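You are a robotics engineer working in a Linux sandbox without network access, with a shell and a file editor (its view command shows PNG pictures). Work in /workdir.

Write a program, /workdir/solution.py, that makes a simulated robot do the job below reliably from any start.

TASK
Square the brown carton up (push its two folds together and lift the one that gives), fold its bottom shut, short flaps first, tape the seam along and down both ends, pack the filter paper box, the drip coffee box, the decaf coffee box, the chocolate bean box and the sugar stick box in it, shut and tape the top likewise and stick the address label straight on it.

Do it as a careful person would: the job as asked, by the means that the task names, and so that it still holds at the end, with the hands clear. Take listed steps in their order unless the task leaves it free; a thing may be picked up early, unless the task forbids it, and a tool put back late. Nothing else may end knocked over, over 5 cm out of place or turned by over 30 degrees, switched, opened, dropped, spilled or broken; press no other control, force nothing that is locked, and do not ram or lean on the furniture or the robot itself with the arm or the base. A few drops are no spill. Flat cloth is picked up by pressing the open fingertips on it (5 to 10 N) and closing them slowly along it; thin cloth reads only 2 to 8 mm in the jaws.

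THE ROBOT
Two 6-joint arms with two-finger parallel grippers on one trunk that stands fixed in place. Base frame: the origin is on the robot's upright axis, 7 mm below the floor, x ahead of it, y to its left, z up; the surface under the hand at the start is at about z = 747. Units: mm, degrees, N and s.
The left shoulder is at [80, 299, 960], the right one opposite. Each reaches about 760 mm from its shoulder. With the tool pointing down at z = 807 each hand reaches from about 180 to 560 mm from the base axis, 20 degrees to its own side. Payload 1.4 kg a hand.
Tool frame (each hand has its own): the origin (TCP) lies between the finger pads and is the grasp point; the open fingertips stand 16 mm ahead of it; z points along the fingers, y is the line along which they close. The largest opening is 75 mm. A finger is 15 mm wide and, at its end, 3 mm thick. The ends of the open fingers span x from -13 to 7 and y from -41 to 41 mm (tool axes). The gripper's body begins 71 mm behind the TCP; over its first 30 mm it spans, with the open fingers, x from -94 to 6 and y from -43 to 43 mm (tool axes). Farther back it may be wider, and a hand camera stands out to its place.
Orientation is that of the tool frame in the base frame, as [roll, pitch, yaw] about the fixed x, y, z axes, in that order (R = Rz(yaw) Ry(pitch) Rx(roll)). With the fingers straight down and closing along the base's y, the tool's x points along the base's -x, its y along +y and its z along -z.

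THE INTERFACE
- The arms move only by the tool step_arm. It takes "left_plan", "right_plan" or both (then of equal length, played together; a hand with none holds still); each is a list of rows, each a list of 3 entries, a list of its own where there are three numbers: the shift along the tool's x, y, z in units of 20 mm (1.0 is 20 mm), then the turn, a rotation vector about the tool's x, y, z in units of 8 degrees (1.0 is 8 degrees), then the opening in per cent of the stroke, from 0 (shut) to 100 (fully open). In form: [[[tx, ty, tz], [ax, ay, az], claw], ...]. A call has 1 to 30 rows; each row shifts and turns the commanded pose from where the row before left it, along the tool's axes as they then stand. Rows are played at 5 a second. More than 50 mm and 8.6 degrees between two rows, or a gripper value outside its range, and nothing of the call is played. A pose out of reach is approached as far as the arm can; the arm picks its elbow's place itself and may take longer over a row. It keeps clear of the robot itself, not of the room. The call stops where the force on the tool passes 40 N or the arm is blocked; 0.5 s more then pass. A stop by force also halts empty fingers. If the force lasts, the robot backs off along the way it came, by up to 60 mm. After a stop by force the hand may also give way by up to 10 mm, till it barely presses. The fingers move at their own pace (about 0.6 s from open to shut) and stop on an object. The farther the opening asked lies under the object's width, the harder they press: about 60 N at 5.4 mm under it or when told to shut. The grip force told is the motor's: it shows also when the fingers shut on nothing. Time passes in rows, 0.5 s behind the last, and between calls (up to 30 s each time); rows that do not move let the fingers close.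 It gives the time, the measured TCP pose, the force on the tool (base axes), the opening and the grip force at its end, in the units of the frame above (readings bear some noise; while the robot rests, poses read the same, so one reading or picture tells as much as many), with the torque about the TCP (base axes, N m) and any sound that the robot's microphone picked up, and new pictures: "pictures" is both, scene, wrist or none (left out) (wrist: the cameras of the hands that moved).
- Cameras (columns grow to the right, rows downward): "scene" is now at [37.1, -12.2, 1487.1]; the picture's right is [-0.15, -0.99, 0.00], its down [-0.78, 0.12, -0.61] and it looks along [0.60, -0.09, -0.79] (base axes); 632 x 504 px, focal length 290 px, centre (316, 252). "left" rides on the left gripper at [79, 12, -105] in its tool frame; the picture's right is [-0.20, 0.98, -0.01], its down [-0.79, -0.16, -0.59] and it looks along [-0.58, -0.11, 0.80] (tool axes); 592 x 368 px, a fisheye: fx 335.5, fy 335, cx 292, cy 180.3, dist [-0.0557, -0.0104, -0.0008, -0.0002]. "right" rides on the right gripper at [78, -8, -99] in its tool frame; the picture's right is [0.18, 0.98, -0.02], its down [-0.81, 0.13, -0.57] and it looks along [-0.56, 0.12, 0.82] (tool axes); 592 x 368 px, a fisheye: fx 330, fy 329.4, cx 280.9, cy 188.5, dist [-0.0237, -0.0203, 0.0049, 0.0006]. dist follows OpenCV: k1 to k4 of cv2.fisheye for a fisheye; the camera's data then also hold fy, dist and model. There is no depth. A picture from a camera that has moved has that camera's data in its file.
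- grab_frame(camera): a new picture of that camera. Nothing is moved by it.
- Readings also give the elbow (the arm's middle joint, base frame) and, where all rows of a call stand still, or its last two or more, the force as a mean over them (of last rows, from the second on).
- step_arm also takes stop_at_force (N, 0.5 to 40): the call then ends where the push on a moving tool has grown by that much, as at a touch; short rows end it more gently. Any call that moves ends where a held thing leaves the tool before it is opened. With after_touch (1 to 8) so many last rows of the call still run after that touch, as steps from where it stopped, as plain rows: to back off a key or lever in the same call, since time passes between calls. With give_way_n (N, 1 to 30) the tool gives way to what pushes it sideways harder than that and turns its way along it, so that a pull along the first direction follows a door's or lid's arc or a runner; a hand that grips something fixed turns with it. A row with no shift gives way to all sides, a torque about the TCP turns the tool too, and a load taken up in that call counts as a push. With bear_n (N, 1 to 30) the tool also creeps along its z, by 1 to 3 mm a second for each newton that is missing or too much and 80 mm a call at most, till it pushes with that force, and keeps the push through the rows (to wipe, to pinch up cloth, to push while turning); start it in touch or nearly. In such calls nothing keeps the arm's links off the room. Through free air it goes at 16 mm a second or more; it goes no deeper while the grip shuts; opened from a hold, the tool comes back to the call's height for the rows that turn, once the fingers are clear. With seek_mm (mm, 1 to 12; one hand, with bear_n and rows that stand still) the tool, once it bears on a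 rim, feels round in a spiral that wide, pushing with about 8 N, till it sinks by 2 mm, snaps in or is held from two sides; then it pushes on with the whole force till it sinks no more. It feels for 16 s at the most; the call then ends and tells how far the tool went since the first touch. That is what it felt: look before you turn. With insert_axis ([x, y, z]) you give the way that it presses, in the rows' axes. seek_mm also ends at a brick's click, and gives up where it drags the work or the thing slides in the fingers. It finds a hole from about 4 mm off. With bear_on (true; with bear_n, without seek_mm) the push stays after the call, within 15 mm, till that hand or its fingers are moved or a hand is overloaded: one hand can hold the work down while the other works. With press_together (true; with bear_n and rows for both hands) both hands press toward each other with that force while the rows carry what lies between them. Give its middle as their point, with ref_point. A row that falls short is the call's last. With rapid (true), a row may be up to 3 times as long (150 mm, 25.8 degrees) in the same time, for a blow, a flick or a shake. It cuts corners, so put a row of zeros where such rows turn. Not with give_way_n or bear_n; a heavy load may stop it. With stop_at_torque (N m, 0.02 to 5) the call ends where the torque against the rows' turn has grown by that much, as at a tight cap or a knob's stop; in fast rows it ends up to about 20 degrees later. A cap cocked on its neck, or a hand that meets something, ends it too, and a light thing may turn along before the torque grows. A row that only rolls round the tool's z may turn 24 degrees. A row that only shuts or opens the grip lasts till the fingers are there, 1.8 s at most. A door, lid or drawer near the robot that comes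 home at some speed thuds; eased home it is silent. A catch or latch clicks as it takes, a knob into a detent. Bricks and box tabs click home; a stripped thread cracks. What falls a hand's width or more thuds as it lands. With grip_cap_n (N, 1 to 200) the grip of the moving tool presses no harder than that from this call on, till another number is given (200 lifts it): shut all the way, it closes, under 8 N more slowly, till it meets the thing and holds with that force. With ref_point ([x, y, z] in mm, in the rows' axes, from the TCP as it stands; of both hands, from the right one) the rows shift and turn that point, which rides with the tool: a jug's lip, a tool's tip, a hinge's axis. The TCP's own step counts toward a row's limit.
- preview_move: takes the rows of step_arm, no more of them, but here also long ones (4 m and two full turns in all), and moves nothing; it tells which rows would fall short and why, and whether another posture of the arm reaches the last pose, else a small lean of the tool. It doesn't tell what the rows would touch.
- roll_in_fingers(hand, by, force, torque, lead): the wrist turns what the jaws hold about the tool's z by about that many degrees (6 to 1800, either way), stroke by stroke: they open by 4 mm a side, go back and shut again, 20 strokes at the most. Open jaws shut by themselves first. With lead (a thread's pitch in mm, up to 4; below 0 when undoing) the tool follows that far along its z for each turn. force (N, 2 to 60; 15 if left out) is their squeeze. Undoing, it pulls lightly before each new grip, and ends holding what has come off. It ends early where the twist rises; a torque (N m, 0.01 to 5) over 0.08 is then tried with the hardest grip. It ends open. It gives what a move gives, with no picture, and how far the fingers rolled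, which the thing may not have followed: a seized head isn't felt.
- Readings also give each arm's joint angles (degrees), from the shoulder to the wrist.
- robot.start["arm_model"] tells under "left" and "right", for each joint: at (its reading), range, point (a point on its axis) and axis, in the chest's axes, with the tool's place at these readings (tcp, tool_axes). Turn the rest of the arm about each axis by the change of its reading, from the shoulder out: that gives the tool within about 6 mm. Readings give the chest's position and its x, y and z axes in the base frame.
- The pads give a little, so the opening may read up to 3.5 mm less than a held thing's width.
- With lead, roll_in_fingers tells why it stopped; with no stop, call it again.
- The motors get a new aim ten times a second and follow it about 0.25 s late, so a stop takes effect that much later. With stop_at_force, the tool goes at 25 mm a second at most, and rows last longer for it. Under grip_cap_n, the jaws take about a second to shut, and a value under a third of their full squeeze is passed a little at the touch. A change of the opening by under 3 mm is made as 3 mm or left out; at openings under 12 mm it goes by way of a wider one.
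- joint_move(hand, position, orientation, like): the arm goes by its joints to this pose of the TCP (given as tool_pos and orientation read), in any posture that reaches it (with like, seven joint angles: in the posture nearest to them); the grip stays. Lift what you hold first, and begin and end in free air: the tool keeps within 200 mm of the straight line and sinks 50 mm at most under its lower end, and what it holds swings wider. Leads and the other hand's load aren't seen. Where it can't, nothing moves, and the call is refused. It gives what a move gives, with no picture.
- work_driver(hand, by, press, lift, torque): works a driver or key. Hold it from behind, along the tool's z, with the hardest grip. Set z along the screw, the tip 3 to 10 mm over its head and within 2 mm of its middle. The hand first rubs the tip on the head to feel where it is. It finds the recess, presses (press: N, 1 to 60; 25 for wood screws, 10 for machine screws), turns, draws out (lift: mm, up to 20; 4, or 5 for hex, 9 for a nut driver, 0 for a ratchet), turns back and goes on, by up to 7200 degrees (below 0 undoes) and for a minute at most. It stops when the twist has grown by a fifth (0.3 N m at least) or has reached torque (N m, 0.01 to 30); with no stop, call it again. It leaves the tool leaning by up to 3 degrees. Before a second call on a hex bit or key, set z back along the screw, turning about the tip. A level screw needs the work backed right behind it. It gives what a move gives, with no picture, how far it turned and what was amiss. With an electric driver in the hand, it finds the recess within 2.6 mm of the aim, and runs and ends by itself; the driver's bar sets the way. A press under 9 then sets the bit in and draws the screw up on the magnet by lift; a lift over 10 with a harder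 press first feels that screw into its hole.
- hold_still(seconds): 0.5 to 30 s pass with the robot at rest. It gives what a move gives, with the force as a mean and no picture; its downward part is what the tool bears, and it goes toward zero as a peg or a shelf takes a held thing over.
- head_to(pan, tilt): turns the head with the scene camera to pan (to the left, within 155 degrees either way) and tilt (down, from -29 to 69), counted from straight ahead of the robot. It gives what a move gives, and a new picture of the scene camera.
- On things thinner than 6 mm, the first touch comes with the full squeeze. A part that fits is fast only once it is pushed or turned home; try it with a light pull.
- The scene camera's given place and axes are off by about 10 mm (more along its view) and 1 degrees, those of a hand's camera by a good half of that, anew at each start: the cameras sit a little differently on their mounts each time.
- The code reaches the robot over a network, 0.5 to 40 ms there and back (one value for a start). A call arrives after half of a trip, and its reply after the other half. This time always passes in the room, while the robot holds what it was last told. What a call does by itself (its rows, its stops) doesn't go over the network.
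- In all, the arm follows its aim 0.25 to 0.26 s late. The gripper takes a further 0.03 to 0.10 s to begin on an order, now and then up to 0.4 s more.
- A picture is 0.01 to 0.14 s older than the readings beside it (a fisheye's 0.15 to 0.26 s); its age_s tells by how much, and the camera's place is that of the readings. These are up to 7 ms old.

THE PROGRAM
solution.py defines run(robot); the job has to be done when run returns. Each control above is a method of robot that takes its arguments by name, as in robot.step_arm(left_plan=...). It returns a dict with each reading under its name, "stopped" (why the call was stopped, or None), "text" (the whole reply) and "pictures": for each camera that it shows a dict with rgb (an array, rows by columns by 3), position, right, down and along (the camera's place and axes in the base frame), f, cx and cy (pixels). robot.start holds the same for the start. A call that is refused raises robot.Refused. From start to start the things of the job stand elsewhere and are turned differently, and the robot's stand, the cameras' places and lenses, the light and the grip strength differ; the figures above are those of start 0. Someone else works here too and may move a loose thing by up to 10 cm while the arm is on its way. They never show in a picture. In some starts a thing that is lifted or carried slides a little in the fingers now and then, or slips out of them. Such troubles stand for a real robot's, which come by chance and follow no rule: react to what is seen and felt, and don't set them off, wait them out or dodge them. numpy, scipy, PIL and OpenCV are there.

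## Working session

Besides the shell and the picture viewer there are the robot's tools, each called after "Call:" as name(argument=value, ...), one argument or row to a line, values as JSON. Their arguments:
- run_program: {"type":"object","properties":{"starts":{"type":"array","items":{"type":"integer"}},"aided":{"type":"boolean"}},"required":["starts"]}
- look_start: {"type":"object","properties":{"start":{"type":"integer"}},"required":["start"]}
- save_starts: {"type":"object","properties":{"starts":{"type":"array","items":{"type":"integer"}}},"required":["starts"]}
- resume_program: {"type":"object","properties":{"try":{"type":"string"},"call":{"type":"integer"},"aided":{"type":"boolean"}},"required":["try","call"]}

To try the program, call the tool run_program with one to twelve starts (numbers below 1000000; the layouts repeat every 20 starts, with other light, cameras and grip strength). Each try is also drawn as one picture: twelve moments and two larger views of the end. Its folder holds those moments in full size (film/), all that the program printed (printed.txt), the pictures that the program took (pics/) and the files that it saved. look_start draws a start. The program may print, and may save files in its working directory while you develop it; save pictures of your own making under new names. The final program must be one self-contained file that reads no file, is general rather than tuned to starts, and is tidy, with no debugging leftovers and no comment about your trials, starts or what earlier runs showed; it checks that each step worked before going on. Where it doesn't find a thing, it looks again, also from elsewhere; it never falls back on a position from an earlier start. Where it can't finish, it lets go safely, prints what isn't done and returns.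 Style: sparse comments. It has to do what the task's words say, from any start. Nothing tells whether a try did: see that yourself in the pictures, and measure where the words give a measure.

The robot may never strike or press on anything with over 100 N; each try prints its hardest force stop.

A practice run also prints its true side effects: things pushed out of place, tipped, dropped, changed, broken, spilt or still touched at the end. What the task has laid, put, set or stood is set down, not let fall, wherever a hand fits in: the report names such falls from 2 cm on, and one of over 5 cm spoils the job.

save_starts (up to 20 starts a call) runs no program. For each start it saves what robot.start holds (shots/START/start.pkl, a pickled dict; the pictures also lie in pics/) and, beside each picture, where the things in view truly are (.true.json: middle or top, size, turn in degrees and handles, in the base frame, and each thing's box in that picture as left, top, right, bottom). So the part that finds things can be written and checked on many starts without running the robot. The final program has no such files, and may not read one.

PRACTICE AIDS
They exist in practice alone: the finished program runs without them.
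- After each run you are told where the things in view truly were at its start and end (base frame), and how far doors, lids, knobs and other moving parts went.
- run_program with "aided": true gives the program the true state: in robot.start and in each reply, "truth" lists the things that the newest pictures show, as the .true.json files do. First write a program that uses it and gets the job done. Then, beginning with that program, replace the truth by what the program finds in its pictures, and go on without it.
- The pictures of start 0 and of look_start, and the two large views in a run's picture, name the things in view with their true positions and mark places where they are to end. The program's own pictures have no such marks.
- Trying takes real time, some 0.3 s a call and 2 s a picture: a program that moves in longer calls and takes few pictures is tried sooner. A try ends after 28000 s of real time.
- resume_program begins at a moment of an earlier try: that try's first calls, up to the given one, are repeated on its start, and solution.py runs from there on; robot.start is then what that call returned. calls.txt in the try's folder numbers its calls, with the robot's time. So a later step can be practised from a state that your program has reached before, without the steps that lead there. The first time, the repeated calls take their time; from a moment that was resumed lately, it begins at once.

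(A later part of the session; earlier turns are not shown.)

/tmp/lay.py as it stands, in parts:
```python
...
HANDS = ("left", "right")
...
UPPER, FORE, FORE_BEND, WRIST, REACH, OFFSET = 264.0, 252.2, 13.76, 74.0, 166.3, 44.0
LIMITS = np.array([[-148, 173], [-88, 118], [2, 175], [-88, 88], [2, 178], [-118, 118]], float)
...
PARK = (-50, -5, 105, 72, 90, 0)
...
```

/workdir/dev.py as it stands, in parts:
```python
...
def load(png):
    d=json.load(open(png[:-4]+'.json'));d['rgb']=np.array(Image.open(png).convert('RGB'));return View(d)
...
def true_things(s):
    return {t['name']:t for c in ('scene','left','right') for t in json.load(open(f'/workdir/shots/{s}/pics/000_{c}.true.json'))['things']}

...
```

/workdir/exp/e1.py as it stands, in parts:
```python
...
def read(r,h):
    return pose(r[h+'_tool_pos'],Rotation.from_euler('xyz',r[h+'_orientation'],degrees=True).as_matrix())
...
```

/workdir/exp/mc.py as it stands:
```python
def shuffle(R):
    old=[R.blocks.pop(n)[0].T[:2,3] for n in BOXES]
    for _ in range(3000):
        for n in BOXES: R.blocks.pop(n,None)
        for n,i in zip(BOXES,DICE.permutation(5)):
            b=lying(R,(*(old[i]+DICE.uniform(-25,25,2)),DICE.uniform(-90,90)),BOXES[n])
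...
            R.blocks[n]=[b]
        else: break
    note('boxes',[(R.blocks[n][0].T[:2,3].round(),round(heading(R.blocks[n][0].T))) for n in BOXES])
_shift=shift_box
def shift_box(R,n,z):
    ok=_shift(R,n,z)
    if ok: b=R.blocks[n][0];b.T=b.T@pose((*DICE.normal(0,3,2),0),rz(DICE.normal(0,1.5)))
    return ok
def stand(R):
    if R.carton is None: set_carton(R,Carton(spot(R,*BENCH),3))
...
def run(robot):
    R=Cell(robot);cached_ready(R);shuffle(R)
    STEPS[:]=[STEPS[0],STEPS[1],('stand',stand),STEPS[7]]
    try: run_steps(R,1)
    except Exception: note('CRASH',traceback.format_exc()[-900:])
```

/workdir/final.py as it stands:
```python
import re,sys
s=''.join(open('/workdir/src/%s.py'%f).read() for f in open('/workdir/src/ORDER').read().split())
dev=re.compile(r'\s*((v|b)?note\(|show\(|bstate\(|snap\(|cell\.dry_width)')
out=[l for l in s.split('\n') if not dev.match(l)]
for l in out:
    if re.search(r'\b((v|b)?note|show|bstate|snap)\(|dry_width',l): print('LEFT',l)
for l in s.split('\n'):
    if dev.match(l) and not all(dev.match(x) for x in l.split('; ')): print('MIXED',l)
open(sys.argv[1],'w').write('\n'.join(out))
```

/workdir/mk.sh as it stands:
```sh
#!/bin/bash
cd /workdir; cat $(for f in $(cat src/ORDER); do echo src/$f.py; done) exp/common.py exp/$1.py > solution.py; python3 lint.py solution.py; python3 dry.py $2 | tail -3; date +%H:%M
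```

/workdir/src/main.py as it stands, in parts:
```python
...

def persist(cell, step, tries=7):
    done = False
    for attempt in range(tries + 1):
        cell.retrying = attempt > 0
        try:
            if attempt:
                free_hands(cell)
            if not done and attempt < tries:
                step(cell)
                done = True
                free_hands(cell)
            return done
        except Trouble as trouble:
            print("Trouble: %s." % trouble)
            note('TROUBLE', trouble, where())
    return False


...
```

Call:
run_program(
  starts=[813,802],
  aided=true,
)

```text
start 813: the program ran to its end; ended at 155 s after 93 calls; force stops 0; side effects: none; picture: runs/103_start813/film.png
truly, at the start (base frame, mm): brown carton middle [428.0, 175.0, 736.0], turned -72.0 degrees; filter paper box middle [425.0, 499.0, 748.0], turned -152.0 degrees; brown carton inside top [385.0, 161.0, 813.0], turned -72.0 degrees; drip coffee box middle [292.0, 434.0, 754.0], turned -10.0 degrees; decaf coffee box middle [433.0, 380.0, 754.0], turned 36.0 degrees; chocolate bean box middle [568.0, 323.0, 751.0], turned 143.0 degrees; sugar stick box middle [235.0, 265.0, 749.0], turned 68.0 degrees; address label middle [380.0, -372.0, 809.0], turned -72.0 degrees; brown carton back bottom flap middle [390.0, 5.0, 745.0], turned to 0.0 degrees (shut 90.0, open 0.0); brown carton front bottom flap middle [343.0, 148.0, 736.0], turned to 0.0 degrees (shut 90.0, open 0.0); brown carton left bottom flap middle [336.0, 182.0, 743.0], turned to 0.0 degrees (shut 90.0, open 0.0); brown carton left wall middle [417.0, 208.0, 743.0], turned to 2.0 degrees (shut 90.0, open 0.0); brown carton back wall middle [474.0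, 33.0, 745.0], turned to 178.0 degrees (shut 90.0, open 0.0); brown carton left top flap middle [498.0, 235.0, 743.0], turned to 0.0 degrees (shut 90.0, open 0.0); brown carton front top flap middle [512.0, 203.0, 736.0], turned to 0.0 degrees (shut 90.0, open 0.0); red tape gun middle [466.0, -186.0, 763.0], turned 15.0 degrees
truly, at the end (base frame, mm): brown carton middle [428.0, 175.0, 736.0], turned -72.0 degrees; filter paper box middle [425.0, 499.0, 748.0], turned -152.0 degrees; brown carton inside top [385.0, 161.0, 813.0], turned -72.0 degrees; drip coffee box middle [292.0, 434.0, 754.0], turned -10.0 degrees; decaf coffee box middle [433.0, 380.0, 754.0], turned 36.0 degrees; chocolate bean box middle [568.0, 323.0, 751.0], turned 143.0 degrees; address label middle [380.0, -372.0, 809.0], turned -72.0 degrees; label feeder middle [412.0, -362.0, 772.0], turned -72.0 degrees; roast sample tin middle [416.0, -670.0, 765.0], turned -86.0 degrees; brown carton left bottom flap middle [336.0, 182.0, 743.0], turned to 0.0 degrees (shut 90.0, open 0.0); roast sample tin middle [421.0, -745.0, 765.0], turned -86.0 degrees; brown carton left wall middle [417.0, 208.0, 743.0], turned to 2.0 degrees (shut 90.0, open 0.0); brown carton front bottom flap middle [343.0, 148.0, 736.0], turned to 0.0 degrees (shut 90.0, open 0.0); brown carton left top flap middle [498.0, 235.0, 743.0], turned to 0.0 degrees (shut 90.0, open 0.0)
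truly, parts that move: brown carton back bottom flap turns from 90 (shut) to 0 (open) degrees: 0 at the start, 0 to 0 on the way, 0 at the end; brown carton front bottom flap turns from 90 (shut) to 0 (open) degrees: 0 at the start, 0 to 0 on the way, 0 at the end; brown carton left bottom flap turns from 90 (shut) to 0 (open) degrees: 0 at the start, 0 to 0 on the way, 0 at the end; brown carton left wall turns from 90 (shut) to 0 (open) degrees: 2 at the start, 2 to 2 on the way, 2 at the end; brown carton back wall turns from 90 (shut) to 0 (open) degrees: 178 at the start, 178 to 178 on the way, 178 at the end; brown carton left top flap turns from 90 (shut) to 0 (open) degrees: 0 at the start, 0 to 0 on the way, 0 at the end; brown carton front top flap turns from 90 (shut) to 0 (open) degrees: 0 at the start, 0 to 0 on the way, 0 at the end; brown carton back top flap turns from 90 (shut) to 0 (open) degrees: 0 at the start, 0 to 0 on the way, 0 at the end

start 802: the program ran to its end; ended at 135 s after 89 calls; force stops 0; side effects: none; picture: runs/103_start802/film.png
truly, at the start (base frame, mm): brown carton middle [474.0, 69.0, 744.0], turned -86.0 degrees; filter paper box middle [576.0, 374.0, 756.0], turned -96.0 degrees; brown carton inside top [429.0, 66.0, 821.0], turned -86.0 degrees; drip coffee box middle [398.0, 393.0, 762.0], turned 10.0 degrees; decaf coffee box middle [638.0, 207.0, 762.0], turned 67.0 degrees; chocolate bean box middle [309.0, 209.0, 759.0], turned 112.0 degrees; sugar stick box middle [455.0, 257.0, 757.0], turned 112.0 degrees; address label middle [472.0, -417.0, 817.0], turned -86.0 degrees; brown carton back bottom flap middle [394.0, -86.0, 753.0], turned to 0.0 degrees (shut 90.0, open 0.0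); brown carton front bottom flap middle [385.0, 63.0, 744.0], turned to 0.0 degrees (shut 90.0, open 0.0); brown carton left bottom flap middle [387.0, 98.0, 751.0], turned to 0.0 degrees (shut 90.0, open 0.0); brown carton back wall middle [483.0, -81.0, 753.0], turned to 178.0 degrees (shut 90.0, open 0.0); brown carton left wall middle [471.0, 104.0, 751.0], turned to 2.0 degrees (shut 90.0, open 0.0); brown carton left top flap middle [556.0, 109.0, 751.0], turned to 0.0 degrees (shut 90.0, open 0.0); brown carton back top flap middle [571.0, -76.0, 753.0], turned to 0.0 degrees (shut 90.0, open 0.0); brown carton front top flap middle [562.0, 74.0, 744.0], turned to 0.0 degrees (shut 90.0, open 0.0)
truly, at the end (base frame, mm): brown carton middle [474.0, 69.0, 744.0], turned -86.0 degrees; filter paper box middle [576.0, 374.0, 756.0], turned -96.0 degrees; brown carton inside top [429.0, 66.0, 821.0], turned -86.0 degrees; drip coffee box middle [398.0, 393.0, 762.0], turned 10.0 degrees; decaf coffee box middle [638.0, 207.0, 762.0], turned 67.0 degrees; chocolate bean box middle [309.0, 209.0, 759.0], turned 112.0 degrees; sugar stick box middle [455.0, 257.0, 757.0], turned 112.0 degrees; address label middle [472.0, -417.0, 817.0], turned -86.0 degrees; label feeder middle [504.0, -415.0, 780.0], turned -86.0 degrees; roast sample tin middle [489.0, -756.0, 773.0], turned -86.0 degrees
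truly, parts that move: brown carton back bottom flap turns from 90 (shut) to 0 (open) degrees: 0 at the start, 0 to 0 on the way, 0 at the end; brown carton front bottom flap turns from 90 (shut) to 0 (open) degrees: 0 at the start, 0 to 0 on the way, 0 at the end; brown carton left bottom flap turns from 90 (shut) to 0 (open) degrees: 0 at the start, 0 to 0 on the way, 0 at the end; brown carton back wall turns from 90 (shut) to 0 (open) degrees: 178 at the start, 178 to 178 on the way, 178 at the end; brown carton left wall turns from 90 (shut) to 0 (open) degrees: 2 at the start, 2 to 2 on the way, 2 at the end; brown carton left top flap turns from 90 (shut) to 0 (open) degrees: 0 at the start, 0 to 0 on the way, 0 at the end; brown carton back top flap turns from 90 (shut) to 0 (open) degrees: 0 at the start, 0 to 0 on the way, 0 at the end; brown carton front top flap turns from 90 (shut) to 0 (open) degrees: 0 at the start, 0 to 0 on the way, 0 at the end
```

```bash
cd /workdir && for s in 813 802; do sed -n '/STEP 1/,$p' runs/103_start$s/log.txt | cut -c1-200; python3 vw.py 103_start$s; done
```

```text
STEP 1 END call 55
home [ 471. -186.  765.] 15
hem [  3. -62.   0.]
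hem [ 0. -0.  0.]
  gun [ 475. -247.  765.] 17 [0. 0. 1.] right -16 -10
  slide gun -4 35 [12. 43.  0.] 55 [80.  5. 88.]
  gun [ 491. -205.  765.] 17 [0. 0. 1.] right 8 0
  gun hover [-2. -1.  0.]
True
end [ 472. -185.  765.] 15
55 56 57 58 59 60 65 70 75 77r 92
STEP 1 END call 55
home [ 536. -271.  773.] -4
hem [  9. -31.   0.]
hem [ 0. -0.  0.]
  gun [ 544. -307.  773.] -3 [0. 0. 1.] right 4 -10
  gun hover [-2. -1.  0.]
True
end [ 539. -272.  773.] -4
55 56 57 58 59 60 65 70 72r 88
```

Call:
look_start(
  start=841,
)

```text
time_s: 0.0
left_tool_pos: [246.8, 311.0, 877.1]
left_orientation: [168.2, 38.7, 161.1]
left_force: [1.4, 0.1, -0.1]
left_wrist_torque: [-0.01, 0.02, -0.02]
left_opening: 74.9
left_finger_force: 0.0
left_joint angles: [-0.4, -51.0, 0.0, 163.4, 27.5, 89.4, -15.0]
left_elbow: [-125.0, 299.0, 1125.9]
right_tool_pos: [244.2, -312.6, 874.8]
right_orientation: [-167.3, 37.6, -159.4]
right_force: [0.3, -0.1, 0.8]
right_wrist_torque: [-0.04, -0.02, 0.01]
right_opening: 74.9
right_finger_force: 0.1
right_joint angles: [-0.5, -51.0, 0.0, 163.6, 27.9, 89.5, -16.6]
right_elbow: [-125.2, -297.9, 1126.2]
chest position: [-0.1, -0.1, 960.0]
chest axes: [[1.0, 0.0, 0.0], [0.0, 1.0, 0.0], [0.0, 0.0, 1.0]]
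head pan, tilt: [-30.7, 64.0]
pictures: runs/104_start841/pics/000_scene.png, runs/104_start841/pics/000_right.png, runs/104_start841/pics/000_left.png
```

```bash
cd /workdir && cat runs/098_start841/printed.txt | cut -c1-200; cat runs/092_start801/printed.txt | cut -c1-200; cat stands.py; python3 stands.py 1 | cut -c1-200
```

```text
Trouble: an arm fell short of its goal.
Trouble: an arm fell short of its goal.
Trouble: an arm fell short of its goal.
Trouble: an arm fell short of its goal.
Trouble: an arm fell short of its goal.
Trouble: an arm fell short of its goal.
Trouble: an arm fell short of its goal.
Trouble: an arm fell short of its goal.
Trouble: an arm fell short of its goal.
Trouble: an arm fell short of its goal.
Trouble: an arm fell short of its goal.
Not done: look the table over, make room, square the carton, turn its bottom up, fold the bottom, tape the bottom, turn it top up, pack the boxes, fold the top, tape the top, stick the label on.
Trouble: the tape gun is nowhere to be seen.
Trouble: the tape gun is nowhere to be seen.
Trouble: the tape gun is nowhere to be seen.
Trouble: the tape gun is nowhere to be seen.
Trouble: the tape gun is nowhere to be seen.
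Trouble: the tape gun is nowhere to be seen.
Trouble: the tape gun is nowhere to be seen.
Not done: make room, square the carton, turn its bottom up, fold the bottom, tape the bottom, turn it top up, pack the boxes, fold the top, tape the top, stick the label on.
import glob,json,pickle,sys,collections,numpy as np
R=collections.defaultdict(list)
for d in glob.glob('shots/*'):
    s=int(d[6:]);K={t['name']:t for c in ('scene','left','right') for t in json.load(open(f'{d}/pics/000_{c}.true.json'))['things']}
    st=pickle.load(open(d+'/start.pkl','rb'));k=K.get('brown carton inside')
    if k is None: R[s%20].append((s,None,None,None));continue
    R[s%20].append((s,tuple(int(round(x,-1)) for x in k['top'][:2])+(round(k['yaw']),),round(k['top'][2]),np.round(st['right_tool_pos']).astype(int).tolist()))
for l in sorted(R):
    if len(sys.argv)>1 and str(l) not in sys.argv[1:]: continue
    g=collections.defaultdict(list)
    for s,p,z,r in sorted(R[l],key=lambda r:r[2] or 0): g[p].append(f'{s}:{z}' if len(sys.argv)>1 else str((z or 800)-800))
    print(l,' | '.join(f'{p} {" ".join(v)}' for p,v in g.items()))
1 (310, 100, -84) 541:810 481:810 121:810 441:812 181:813 41:813 141:813 561:814 21:814 381:815 401:818 361:818 1:818 | (290, -150, -129) 421:821 461:822 521:824 81:824 201:824 161:824 101:825 841:827
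```

View /workdir/runs/104_start841/pics/000_scene.png

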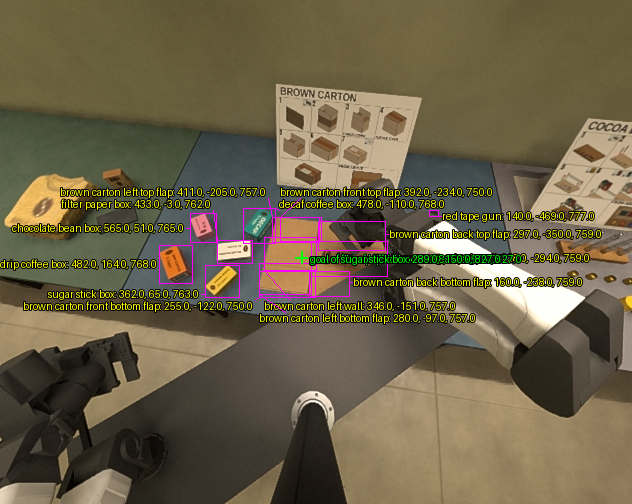

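```bash
cd /workdir && python3 stands.py | cut -c1-220; ls shots | wc -l; python3 - <<'E'
exec(open('/workdir/dev.py').read())
for s in (1,841):
    print(s,{n:(np.round(t['centre']).astype(int).tolist(),t['yaw']) for n,t in true_things(s).items() if 'centre' in t and ('flap' not in n and 'wall' not in n)})
E
```

```text
0 (390, 60, -94) 14 15 21 21 22 25 26 27
1 (310, 100, -84) 10 10 10 12 13 13 13 14 14 15 18 18 18 | (290, -150, -129) 21 22 24 24 24 24 25 27 27 28 28
2 (430, 70, -86) 9 13 15 15 17 21 23
3 (430, 260, -113) 12 14 14 18 23 26 27
4 (300, 180, -76) 9 13 | (300, 130, -76) 14 18 21 25 27
5 (400, 10, -103) 14 16 16 19 24 28 | (370, 110, -103) 23
6 (420, 170, -81) 9 10 11 | (370, 70, -81) 16 19 | (320, 20, -81) 23 24
7 (490, 240, -117) 12 12 13 | (490, 90, -117) 19 21 26 | (390, 90, -117) 24
8 (460, 190, -115) 10 12 12 13 14 18 | (460, 140, -115) 21 26
9 (320, 150, -99) 9 11 13 18 23 | (320, 100, -99) 24 25
10 (350, 30, -94) 9 10 11 18 20 22 28
11 (400, 20, -73) 10 12 13 21 24 25 25 27
12 (240, 70, -79) 10 15 15 19 20 21 21
13 (380, 160, -72) 9 11 13 15 23 25 27
14 (480, 120, -91) 11 21 21 21 26 27 28
15 (360, 80, -77) 9 17 18 19 21 22 25 28
16 (470, 80, -101) 13 15 16 16 17 21 28
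17 (310, 160, -91) 15 17 21 26 27 27 28
18 (390, 110, -99) 9 9 12 13 14 20 27
19 (410, 40, -79) 9 15 16 17 21 25 28
161
1 {'brown carton': ([354, 103, 742], -84.0), 'filter paper box': ([308, 304, 754], 111.0), 'drip coffee box': ([225, 457, 760], -135.0), 'decaf coffee box': ([415, 260, 760], 167.0), 'chocolate bean box': ([363, 435, 757], 42.0), 'sugar stick box': ([210, 302, 755], -25.0), 'address label': ([371, -383, 815], -84.0)}
841 {'brown carton': ([323, -178, 750], -129.0), 'filter paper box': ([433, -3, 762], 66.0), 'drip coffee box': ([482, 164, 768], -180.0), 'decaf coffee box': ([478, -110, 768], 122.0), 'chocolate bean box': ([565, 51, 765], -3.0), 'sugar stick box': ([362, 65, 763], -70.0), 'red tape gun': ([140, -469, 777], -41.0)}
```

```bash
cd /workdir && python3 - <<'E'
exec(open('/workdir/dev.py').read())
from collections import defaultdict
G=defaultdict(list)
for d in glob.glob('shots/*'):
    st=pickle.load(open(d+'/start.pkl','rb'))
    G[tuple(tuple(int(round(x,-1)) for x in st[h+'_joint angles']) for h in HANDS)].append(int(d[6:]))
for k,v in G.items(): print(k,len(v),sorted(v)[:12], sorted(set(s%20 for s in v)))
print(LIMITS.T,PARK,FORE_BEND)
E
grep -n "def get_ready" -A28 src/*.py | cut -d- -f3- ; head -8 runs/098_start841/calls.txt
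```

```text
((0, -10, 0, 110, 80, 90, -10), (50, 30, 0, 70, 80, 90, 50)) 1 [753] [13]
((20, 10, 0, 90, 80, 90, 20), (40, 20, 0, 90, 70, 90, 40)) 1 [776] [16]
((-10, 0, 0, 100, 80, 90, -10), (-10, 10, 0, 100, 70, 90, -10)) 2 [3, 9] [3, 9]
((-40, 0, 0, 100, 80, 90, -40), (50, 20, 0, 90, 70, 90, 50)) 1 [779] [19]
((0, 0, 0, 100, 80, 90, 0), (50, 30, 0, 80, 70, 90, 50)) 1 [541] [1]
((10, 0, 0, 100, 70, 90, 10), (50, 20, 0, 80, 80, 90, 50)) 1 [138] [18]
((-10, 0, 0, 110, 70, 90, -20), (-10, 10, 0, 100, 70, 90, -10)) 1 [181] [1]
((-10, -10, 0, 110, 80, 90, -10), (50, 40, 0, 60, 80, 90, 50)) 1 [717] [17]
((-50, 0, 0, 100, 80, 90, -50), (-20, 20, 0, 80, 70, 90, -20)) 1 [730] [10]
((-50, 0, 0, 100, 80, 90, -50), (50, 20, 0, 80, 70, 90, 50)) 1 [134] [14]
((-50, 0, 0, 100, 80, 90, -50), (-20, 10, 0, 100, 70, 90, -20)) 2 [108, 126] [6, 8]
((-60, 20, 0, 90, 70, 90, -60), (-10, 10, 0, 100, 70, 90, -10)) 2 [706, 763] [3, 6]
((0, -50, 0, 160, 30, 90, -20), (0, -50, 0, 160, 30, 90, -20)) 4 [61, 341, 501, 841] [1]
((10, 0, 0, 90, 90, 90, 10), (40, 20, 0, 80, 80, 90, 40)) 1 [102] [2]
((-60, 20, 0, 90, 70, 90, -60), (50, 30, 0, 70, 80, 90, 50)) 2 [117, 747] [7, 17]
((-10, 10, 0, 90, 80, 90, -10), (-10, 10, 0, 100, 70, 90, -10)) 1 [381] [1]
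((10, 10, 0, 90, 90, 90, 10), (-20, 10, 0, 100, 80, 90, -20)) 1 [755] [15]
((-40, 0, 0, 90, 80, 90, -40), (40, 10, 0, 90, 80, 90, 40)) 1 [131] [11]
((20, 20, 0, 90, 70, 90, 20), (30, 10, 0, 90, 80, 90, 30)) 1 [765] [5]
((-50, 0, 0, 100, 80, 90, -50), (-10, 30, 0, 80, 70, 90, -10)) 1 [106] [6]
((-20, 0, 0, 90, 80, 90, -20), (50, 40, 0, 60, 80, 90, 50)) 1 [704] [4]
((-40, 0, 0, 100, 80, 90, -40), (40, 20, 0, 80, 70, 90, 40)) 1 [780] [0]
((-40, 0, 0, 100, 80, 90, -40), (50, 20, 0, 80, 80, 90, 50)) 1 [751] [11]
((10, 0, 0, 110, 70, 90, 10), (50, 20, 0, 90, 70, 90, 50)) 2 [122, 732] [2, 12]
((0, 0, 0, 100, 90, 90, 0), (50, 20, 0, 80, 70, 90, 50)) 1 [774] [14]
((10, 0, 0, 100, 80, 90, 10), (50, 20, 0, 90, 70, 90, 50)) 2 [15, 762] [2, 15]
((0, 0, 0, 110, 70, 90, 0), (50, 20, 0, 70, 80, 90, 50)) 1 [778] [18]
((-50, 0, 0, 100, 80, 90, -50), (50, 20, 0, 80, 80, 90, 50)) 1 [702] [2]
((-60, 20, 0, 80, 70, 90, -50), (-20, 10, 0, 100, 70, 90, -20)) 1 [8] [8]
((-60, 0, 0, 90, 90, 90, -60), (50, 30, 0, 70, 80, 90, 50)) 1 [713] [13]
((-20, 10, 0, 90, 70, 90, -20), (50, 40, 0, 60, 80, 90, 50)) 1 [757] [17]
((10, 10, 0, 100, 80, 90, 10), (50, 20, 0, 80, 80, 90, 50)) 1 [736] [16]
((-50, 0, 0, 90, 80, 90, -50), (50, 20, 0, 80, 80, 90, 50)) 1 [714] [14]
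((-30, 10, 0, 100, 80, 90, -30), (30, 20, 0, 80, 80, 90, 30)) 1 [5] [5]
((0, 10, 0, 100, 70, 90, 0), (50, 20, 0, 80, 80, 90, 50)) 1 [775] [15]
((-50, 20, 0, 80, 70, 90, -40), (-30, 20, 0, 80, 70, 90, -30)) 1 [711] [11]
((10, 10, 0, 90, 80, 90, 10), (50, 20, 0, 80, 80, 90, 50)) 2 [12, 700] [0, 12]
((0, 0, 0, 100, 80, 90, 0), (50, 40, 0, 60, 80, 90, 50)) 1 [17] [17]
((0, 0, 0, 100, 90, 90, 0), (50, 30, 0, 80, 80, 90, 50)) 1 [132] [12]
((10, 10, 0, 100, 70, 90, 10), (50, 20, 0, 90, 70, 90, 50)) 3 [100, 136, 752] [0, 12, 16]
((-40, 0, 0, 100, 80, 90, -40), (-20, 10, 0, 100, 70, 90, -20)) 1 [726] [6]
((-20, 10, 0, 90, 80, 90, -20), (50, 30, 0, 70, 80, 90, 50)) 3 [124, 141, 773] [1, 4, 13]
((-20, 10, 0, 100, 70, 90, -20), (0, 20, 0, 80, 80, 90, 0)) 5 [81, 161, 421, 461, 521] [1]
((-20, 0, 0, 90, 80, 90, -20), (-10, 10, 0, 100, 70, 90, -10)) 1 [561] [1]
((-20, 10, 0, 100, 70, 90, -20), (50, 30, 0, 70, 80, 90, 50)) 3 [737, 744, 764] [4, 17]
((0, -10, 0, 110, 80, 90, 0), (50, 30, 0, 70, 80, 90, 50)) 1 [137] [17]
((-60, 0, 0, 100, 80, 90, -60), (50, 30, 0, 70, 80, 90, 50)) 3 [113, 729, 733] [9, 13]
((-20, 10, 0, 90, 80, 90, -20), (50, 30, 0, 80, 80, 90, 50)) 1 [769] [9]
((-20, 10, 0, 100, 70, 90, -20), (-10, 10, 0, 100, 70, 90, -10)) 2 [21, 723] [1, 3]
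((-60, 0, 0, 110, 70, 90, -60), (-10, 10, 0, 100, 70, 90, -10)) 1 [743] [3]
((-10, 10, 0, 90, 80, 90, -20), (50, 30, 0, 70, 80, 90, 50)) 1 [709] [9]
((-50, 0, 0, 100, 80, 90, -50), (40, 20, 0, 90, 70, 90, 40)) 1 [742] [2]
((0, -10, 0, 110, 80, 90, 0), (50, 30, 0, 60, 80, 90, 50)) 1 [401] [1]
((10, 0, 0, 110, 70, 90, 10), (-20, 10, 0, 100, 70, 90, -20)) 1 [708] [8]
((-30, 10, 0, 100, 70, 90, -30), (30, 10, 0, 100, 70, 90, 30)) 1 [705] [5]
((10, 10, 0, 90, 70, 90, 10), (-20, 10, 0, 100, 80, 90, -20)) 1 [766] [6]
((0, 10, 0, 90, 70, 90, 0), (50, 20, 0, 80, 70, 90, 50)) 1 [722] [2]
((0, 10, 0, 100, 70, 90, 0), (40, 10, 0, 90, 80, 90, 40)) 1 [2] [2]
((0, 10, 0, 110, 70, 90, 0), (-20, 10, 0, 100, 70, 90, -20)) 1 [128] [8]
((-40, 0, 0, 100, 80, 90, -40), (30, 20, 0, 80, 80, 90, 30)) 1 [771] [11]
((0, 0, 0, 110, 70, 90, 0), (-20, 10, 0, 100, 70, 90, -10)) 1 [768] [8]
((-10, 10, 0, 100, 70, 90, -10), (50, 30, 0, 80, 70, 90, 50)) 1 [758] [18]
((-40, 0, 0, 100, 70, 90, -40), (-20, 10, 0, 100, 70, 90, -20)) 1 [759] [19]
((0, -10, 0, 100, 80, 90, 0), (50, 30, 0, 70, 80, 90, 50)) 1 [481] [1]
((-50, 20, 0, 80, 80, 90, -40), (40, 10, 0, 80, 80, 90, 40)) 1 [11] [11]
((10, 0, 0, 100, 80, 90, 10), (50, 20, 0, 80, 80, 90, 50)) 1 [735] [15]
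((-20, 0, 0, 100, 70, 90, -20), (-10, 30, 0, 80, 70, 90, -10)) 1 [13] [13]
((10, 10, 0, 100, 70, 90, 10), (50, 30, 0, 70, 80, 90, 50)) 1 [112] [12]
((-40, 0, 0, 100, 80, 90, -40), (40, 10, 0, 90, 80, 90, 40)) 1 [6] [6]
((10, 0, 0, 100, 80, 90, 10), (-20, 30, 0, 80, 70, 90, -20)) 1 [728] [8]
((20, 10, 0, 90, 70, 90, 20), (40, 20, 0, 90, 70, 90, 40)) 1 [719] [19]
((-50, 20, 0, 80, 70, 90, -50), (40, 20, 0, 90, 70, 90, 40)) 2 [14, 119] [14, 19]
((0, 20, 0, 90, 70, 90, 0), (50, 20, 0, 90, 70, 90, 50)) 1 [772] [12]
((-40, 0, 0, 100, 70, 90, -40), (40, 20, 0, 90, 70, 90, 40)) 1 [19] [19]
((-20, 10, 0, 100, 80, 90, -20), (0, 0, 0, 100, 80, 90, 0)) 2 [101, 201] [1]
((-50, 20, 0, 80, 70, 90, -50), (50, 20, 0, 80, 80, 90, 40)) 1 [130] [10]
((-50, 0, 0, 100, 80, 90, -50), (40, 20, 0, 80, 80, 90, 40)) 2 [767, 795] [7, 15]
((-20, 10, 0, 90, 90, 90, -20), (50, 30, 0, 60, 80, 90, 50)) 1 [777] [17]
((0, 0, 0, 110, 70, 90, 0), (50, 30, 0, 70, 80, 90, 50)) 1 [109] [9]
((-10, 0, 0, 110, 70, 90, -10), (50, 40, 0, 60, 80, 90, 50)) 1 [361] [1]
((-50, 20, 0, 80, 70, 90, -50), (40, 20, 0, 90, 80, 90, 40)) 1 [710] [10]
((-50, 0, 0, 100, 80, 90, -40), (30, 20, 0, 80, 80, 90, 30)) 1 [740] [0]
((-10, 0, 0, 110, 80, 90, -10), (50, 30, 0, 80, 70, 90, 50)) 1 [441] [1]
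((-40, 0, 0, 100, 70, 90, -40), (40, 20, 0, 90, 70, 90, 50)) 1 [791] [11]
((-10, 0, 0, 90, 80, 90, -10), (-10, 10, 0, 100, 70, 90, -10)) 1 [703] [3]
((-50, 0, 0, 110, 70, 90, -50), (50, 20, 0, 90, 70, 90, 40)) 1 [707] [7]
((-60, 0, 0, 100, 80, 90, -50), (-10, 30, 0, 80, 70, 90, -10)) 1 [746] [6]
((-10, 10, 0, 90, 80, 90, -10), (50, 30, 0, 70, 80, 90, 50)) 1 [104] [4]
((-50, 0, 0, 110, 70, 90, -50), (50, 20, 0, 80, 80, 90, 50)) 1 [734] [14]
((-40, 0, 0, 90, 80, 90, -40), (40, 20, 0, 90, 70, 90, 50)) 1 [731] [11]
((10, 0, 0, 100, 80, 90, 10), (40, 20, 0, 90, 70, 90, 40)) 1 [125] [5]
((-30, 10, 0, 100, 70, 90, -30), (30, 10, 0, 90, 80, 90, 30)) 1 [105] [5]
((-50, 0, 0, 90, 80, 90, -50), (-20, 10, 0, 100, 70, 90, -20)) 1 [770] [10]
((-10, 10, 0, 100, 70, 90, -10), (-20, 10, 0, 100, 70, 90, -20)) 1 [118] [18]
((10, 0, 0, 110, 70, 90, 10), (-20, 20, 0, 80, 70, 90, -20)) 1 [139] [19]
((-10, 10, 0, 90, 70, 90, -10), (-10, 10, 0, 100, 70, 90, -10)) 1 [103] [3]
((30, 10, 0, 90, 80, 90, 30), (40, 20, 0, 80, 80, 90, 40)) 1 [111] [11]
((0, 0, 0, 100, 70, 90, 0), (-20, 30, 0, 80, 70, 90, -20)) 1 [748] [8]
((-50, 0, 0, 90, 80, 90, -50), (50, 20, 0, 90, 70, 90, 50)) 1 [738] [18]
((10, 20, 0, 90, 70, 90, 10), (30, 20, 0, 80, 80, 90, 30)) 1 [760] [0]
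((-50, 0, 0, 100, 80, 90, -40), (40, 20, 0, 80, 80, 90, 40)) 1 [120] [0]
((0, 0, 0, 110, 70, 90, 0), (-10, 10, 0, 100, 70, 90, -10)) 1 [41] [1]
((-60, 0, 0, 110, 70, 90, -60), (50, 30, 0, 70, 80, 90, 50)) 1 [724] [4]
((20, 20, 0, 90, 70, 90, 20), (20, 20, 0, 90, 70, 90, 20)) 1 [745] [5]
((-10, 10, 0, 90, 70, 90, -20), (50, 30, 0, 70, 80, 90, 50)) 1 [7] [7]
((0, 0, 0, 110, 70, 90, -10), (-20, 10, 0, 100, 70, 90, -20)) 1 [718] [18]
((0, 10, 0, 90, 80, 90, 0), (50, 20, 0, 90, 70, 90, 40)) 1 [0] [0]
((-10, 0, 0, 110, 70, 90, -10), (-10, 10, 0, 100, 70, 90, -10)) 1 [121] [1]
((10, 10, 0, 100, 70, 90, 10), (50, 20, 0, 90, 70, 90, 40)) 1 [116] [16]
((-30, 0, 0, 90, 80, 90, -30), (20, 20, 0, 90, 70, 90, 20)) 1 [725] [5]
((10, 20, 0, 90, 70, 90, 10), (40, 20, 0, 90, 70, 90, 40)) 1 [716] [16]
((0, 0, 0, 110, 70, 90, 0), (50, 20, 0, 80, 70, 90, 50)) 1 [115] [15]
((-20, -10, 0, 120, 70, 90, -20), (50, 30, 0, 70, 80, 90, 50)) 1 [133] [13]
((-10, 20, 0, 90, 70, 90, -10), (50, 20, 0, 90, 70, 90, 50)) 1 [712] [12]
((10, 0, 0, 100, 80, 90, 10), (-20, 10, 0, 100, 70, 90, -20)) 1 [750] [10]
((0, 10, 0, 100, 70, 90, 0), (-20, 10, 0, 100, 70, 90, -20)) 2 [110, 788] [8, 10]
((10, 0, 0, 100, 80, 90, 10), (40, 30, 0, 80, 70, 90, 40)) 1 [10] [10]
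((10, 10, 0, 100, 70, 90, 10), (50, 20, 0, 80, 70, 90, 50)) 1 [756] [16]
((0, 10, 0, 90, 90, 90, 0), (-10, 10, 0, 100, 80, 90, -10)) 1 [123] [3]
((-10, 20, 0, 90, 70, 90, -10), (50, 30, 0, 70, 80, 90, 50)) 1 [18] [18]
((10, 0, 0, 110, 70, 90, 10), (30, 20, 0, 90, 70, 90, 30)) 1 [739] [19]
((-20, 0, 0, 100, 80, 90, -20), (50, 40, 0, 60, 80, 90, 50)) 1 [127] [7]
((-10, 10, 0, 110, 70, 90, -10), (50, 40, 0, 60, 80, 90, 50)) 1 [749] [9]
((-10, -10, 0, 120, 70, 90, -10), (50, 30, 0, 70, 80, 90, 50)) 1 [129] [9]
((10, 0, 0, 100, 80, 90, 10), (50, 30, 0, 80, 70, 90, 50)) 1 [715] [15]
((-50, 0, 0, 90, 80, 90, -50), (50, 20, 0, 80, 70, 90, 50)) 1 [754] [14]
((-50, 20, 0, 80, 70, 90, -50), (50, 20, 0, 80, 70, 90, 50)) 1 [107] [7]
((10, 0, 0, 110, 70, 90, 10), (40, 20, 0, 80, 80, 90, 40)) 1 [16] [16]
((10, 10, 0, 90, 90, 90, 10), (40, 10, 0, 90, 80, 90, 40)) 1 [720] [0]
((-50, 0, 0, 110, 70, 90, -50), (50, 20, 0, 80, 70, 90, 50)) 1 [114] [14]
((-60, 20, 0, 90, 70, 90, -60), (50, 30, 0, 80, 70, 90, 50)) 1 [4] [4]
((10, 10, 0, 90, 90, 90, 10), (50, 20, 0, 90, 70, 90, 50)) 1 [135] [15]
((-50, 0, 0, 90, 80, 90, -50), (40, 20, 0, 80, 80, 90, 40)) 1 [727] [7]
((-20, 0, 0, 100, 80, 90, -20), (50, 30, 0, 70, 80, 90, 50)) 1 [1] [1]
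[[-148.  -88.    2.  -88.    2. -118.]
 [ 173.  118.  175.   88.  178.  118.]] (-50, -5, 105, 72, 90, 0) 13.76
src/see.py:528:def get_ready(cell):
    views = survey(cell)
    points = fit_calibration(cell, views)
    cell.white = {c: white_balance([v for v in views if v.camera == c]) for c in HANDS + ("scene",)}
    view = cell.look()
    find_table(cell, view, points)
    find_sheet(cell, view)


def find_things(cell):
    cell.gun_home = see_gun(cell)
    see_label(cell)
    see_flat(cell)
    see_boxes(cell)
1 0.8 s step_arm
2 1.5 s joint_move
3 21.0 s step_arm
4 21.7 s joint_move
5 46.8 s step_arm
6 47.5 s joint_move
7 69.0 s step_arm
8 69.8 s joint_move
```

```bash
cd /workdir && cat mc.sh res.sh; timeout 560 ./mc.sh $(seq 6100 6111); ./res.sh 6100 6111
```

```text
#!/bin/bash
cd /workdir; cat $(for f in $(cat src/ORDER); do echo src/$f.py; done) exp/common.py exp/mc.py > /tmp/mc.py
echo $@ | tr ' ' '\n' | OMP_NUM_THREADS=1 OPENBLAS_NUM_THREADS=1 SOL=/tmp/mc.py xargs -P2 -I{} sh -c 'python3 dry.py {} > /tmp/dryout{}.txt 2>&1'
#!/bin/bash
ok=0; for n in $(seq $1 $2); do f=/tmp/dry_start$n/log.txt; [ -f $f ] || continue; if tail -1 $f | grep -q END; then ok=$((ok+1)); else echo "$n $(grep -h -e LAY $f | cut -c1-100)"; grep -h -e TROUBLE -e Error $f | tail -1 | cut -c1-150; tail -1 $f | cut -c1-40; fi; done; echo ok $ok
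6105 
TROUBLE slipped make_room:2839 clear_boxes:2510 <genexpr>:2510 shift_box:3115
GAVE UP
6107 
TROUBLE the filter paper box does not lie so that it can be packed pack_boxes:2869 pack_box:2605
GAVE UP
ok 10
```

```bash
cd /workdir && cat exp/mc.py; cut -c1-130 /tmp/dry_start6105/log.txt | tail -42; echo; cut -c1-130 /tmp/dry_start6107/log.txt | grep -v -E "fist|flap" | head -60
```

```text
def shuffle(R):
    old=[R.blocks.pop(n)[0].T[:2,3] for n in BOXES]
    for _ in range(3000):
        for n in BOXES: R.blocks.pop(n,None)
        for n,i in zip(BOXES,DICE.permutation(5)):
            b=lying(R,(*(old[i]+DICE.uniform(-25,25,2)),DICE.uniform(-90,90)),BOXES[n])
            if np.linalg.norm(b.T[:2,3]-(80,299))>690 and b.T[1,3]>0 or R.solids('table').room(b.balls(15))<6 or R.inland(b.balls()).min()<5: break
            R.blocks[n]=[b]
        else: break
    note('boxes',[(R.blocks[n][0].T[:2,3].round(),round(heading(R.blocks[n][0].T))) for n in BOXES])
_shift=shift_box
def shift_box(R,n,z):
    ok=_shift(R,n,z)
    if ok: b=R.blocks[n][0];b.T=b.T@pose((*DICE.normal(0,3,2),0),rz(DICE.normal(0,1.5)))
    return ok
def stand(R):
    if R.carton is None: set_carton(R,Carton(spot(R,*BENCH),3))
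    EVENTS[0]=min(EVENTS[0],3);see_carton(R);clear_boxes(R,working_zone(R))
def run(robot):
    R=Cell(robot);cached_ready(R);shuffle(R)
    STEPS[:]=[STEPS[0],STEPS[1],('stand',stand),STEPS[7]]
    try: run_steps(R,1)
    except Exception: note('CRASH',traceback.format_exc()[-900:])
table 728
boxes [(array([527., 235.]), 32), (array([641., -92.]), 75), (array([730., 200.]), -26), (array([673.,  59.]), -46), (array([395.,
STEP 1 make room call 2 t 5 02:26 cpu 0
shift sugar stick box left 0 12 [ 3. 17. -1.  1.] [600. 380. -25.]
  scatter sugar [400. 263.] 21 [85. 40. 30.]
TROUBLE moved make_room:2839 clear_boxes:2510 <genexpr>:2510 shift_box:3115
shift sugar stick box left 0 12 [-23.  28.  -1.  -3.] [600. 380. -50.]
shift filter paper box left 0 12 [13.  8. -0.  4.] [362. 364.  90.]
  scatter filte [564. 282.] 45 [100.  55.  28.]
TROUBLE moved make_room:2839 clear_boxes:2510 <genexpr>:2510 shift_box:3115
shift filter paper box left 0 12 [-13.  17.  -1.   8.] [362. 364.  90.]
  scatter filte [549. 220.] 63 [100.  55.  28.]
TROUBLE moved make_room:2839 clear_boxes:2510 <genexpr>:2510 shift_box:3115
shift filter paper box left 0 12 [15.  7. -0.  1.] [362. 364.  90.]
  scatter filte [474. 304.] 97 [100.  55.  28.]
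TROUBLE slipped make_room:2839 clear_boxes:2510 <genexpr>:2510 shift_box:3115
shift filter paper box left 0 12 [15. -2.  0. -6.] [362. 364.  90.]
shift chocolate bean box left 0 12 [-8. 47. -1. 10.] [435. 432. -70.]
  scatter choco [621. 114.] -64 [75. 48. 34.]
TROUBLE moved make_room:2839 clear_boxes:2510 <genexpr>:2510 shift_box:3115
  close decaf 0
shift chocolate bean box left 0 12 [-3. 42. -1. -3.] [435. 432. 112.]
  scatter choco [651. 113.] -32 [75. 48. 34.]
TROUBLE slipped make_room:2839 clear_boxes:2510 <genexpr>:2510 shift_box:3115
shift chocolate bean box left 0 12 [12. 48. -1. -1.] [434. 434.  98.]
  scatter choco [643.   3.] -80 [75. 48. 34.]
TROUBLE slipped make_room:2839 clear_boxes:2510 <genexpr>:2510 shift_box:3115
GAVE UP

table 729
boxes [(array([707., 582.]), 25), (array([362., 311.]), -84), (array([546., 578.]), -49), (array([397., 577.]), 66), (array([522.,
STEP 1 make room call 2 t 6 02:26 cpu 0
shift drip coffee box left 0 12 [13. 12.  1.  4.] [451. 510.  46.]
left [('filte', np.False_)]
  close choco 0
fetch filter paper box -152 -154 [   3.3    5.   -21.6   38.1 -123.2] [705. 586.] 24
left [('filte', np.False_)]
STEP 2 stand call 23 t 51 02:27 cpu 14
fetch filter paper box -152 -154 [   3.3    5.   -21.6   38.1 -123.2] [705. 586.] 24
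left [('filte', np.False_)]
STEP 3 pack the boxes call 23 t 51 02:27 cpu 19
pack filter paper box 8 [-22.4  48. ] -93
fetch filter paper box -152 -154 [   3.3    5.   -21.6   38.1 -123.2] [705. 586.] 24
TROUBLE the filter paper box does not lie so that it can be packed pack_boxes:2869 pack_box:2605
pack filter paper box 8 [-22.4  48. ] -93
fetch filter paper box -152 -154 [   3.3    5.   -21.6   38.1 -123.2] [705. 586.] 24
TROUBLE the filter paper box does not lie so that it can be packed pack_boxes:2869 pack_box:2605
pack filter paper box 8 [-22.4  48. ] -93
fetch filter paper box -152 -154 [   3.3    5.   -21.6   38.1 -123.2] [705. 586.] 24
TROUBLE the filter paper box does not lie so that it can be packed pack_boxes:2869 pack_box:2605
pack filter paper box 8 [-22.4  48. ] -93
fetch filter paper box -152 -154 [   3.3    5.   -21.6   38.1 -123.2] [705. 586.] 24
TROUBLE the filter paper box does not lie so that it can be packed pack_boxes:2869 pack_box:2605
pack filter paper box 8 [-22.4  48. ] -93
fetch filter paper box -152 -154 [   3.3    5.   -21.6   38.1 -123.2] [705. 586.] 24
TROUBLE the filter paper box does not lie so that it can be packed pack_boxes:2869 pack_box:2605
pack filter paper box 8 [-22.4  48. ] -93
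fetch filter paper box -152 -154 [   3.3    5.   -21.6   38.1 -123.2] [705. 586.] 24
TROUBLE the filter paper box does not lie so that it can be packed pack_boxes:2869 pack_box:2605
  close drip  0
pack filter paper box 8 [-22.4  48. ] -93
fetch filter paper box -152 -154 [   3.3    5.   -21.6   38.1 -123.2] [705. 586.] 24
TROUBLE the filter paper box does not lie so that it can be packed pack_boxes:2869 pack_box:2605
GAVE UP
```

```bash
cd /workdir && sed -i 's/def persist(cell, step, tries=7)/def persist(cell, step, tries=9)/' src/main.py && ./mk.sh full 13 && ./mk.sh full 4 && python3 final.py solution.py; python3 lint.py solution.py all; wc solution.py; cp solution.py old/solution_105.py; cp -r src old/src_105
```

```text
STEP 11 END call 459
STEP 11 END call 459
dry ok
02:32
STEP 11 END call 452
STEP 11 END call 452
dry ok
02:33
unused ['run']
  2882  17267 133038 solution.py
```

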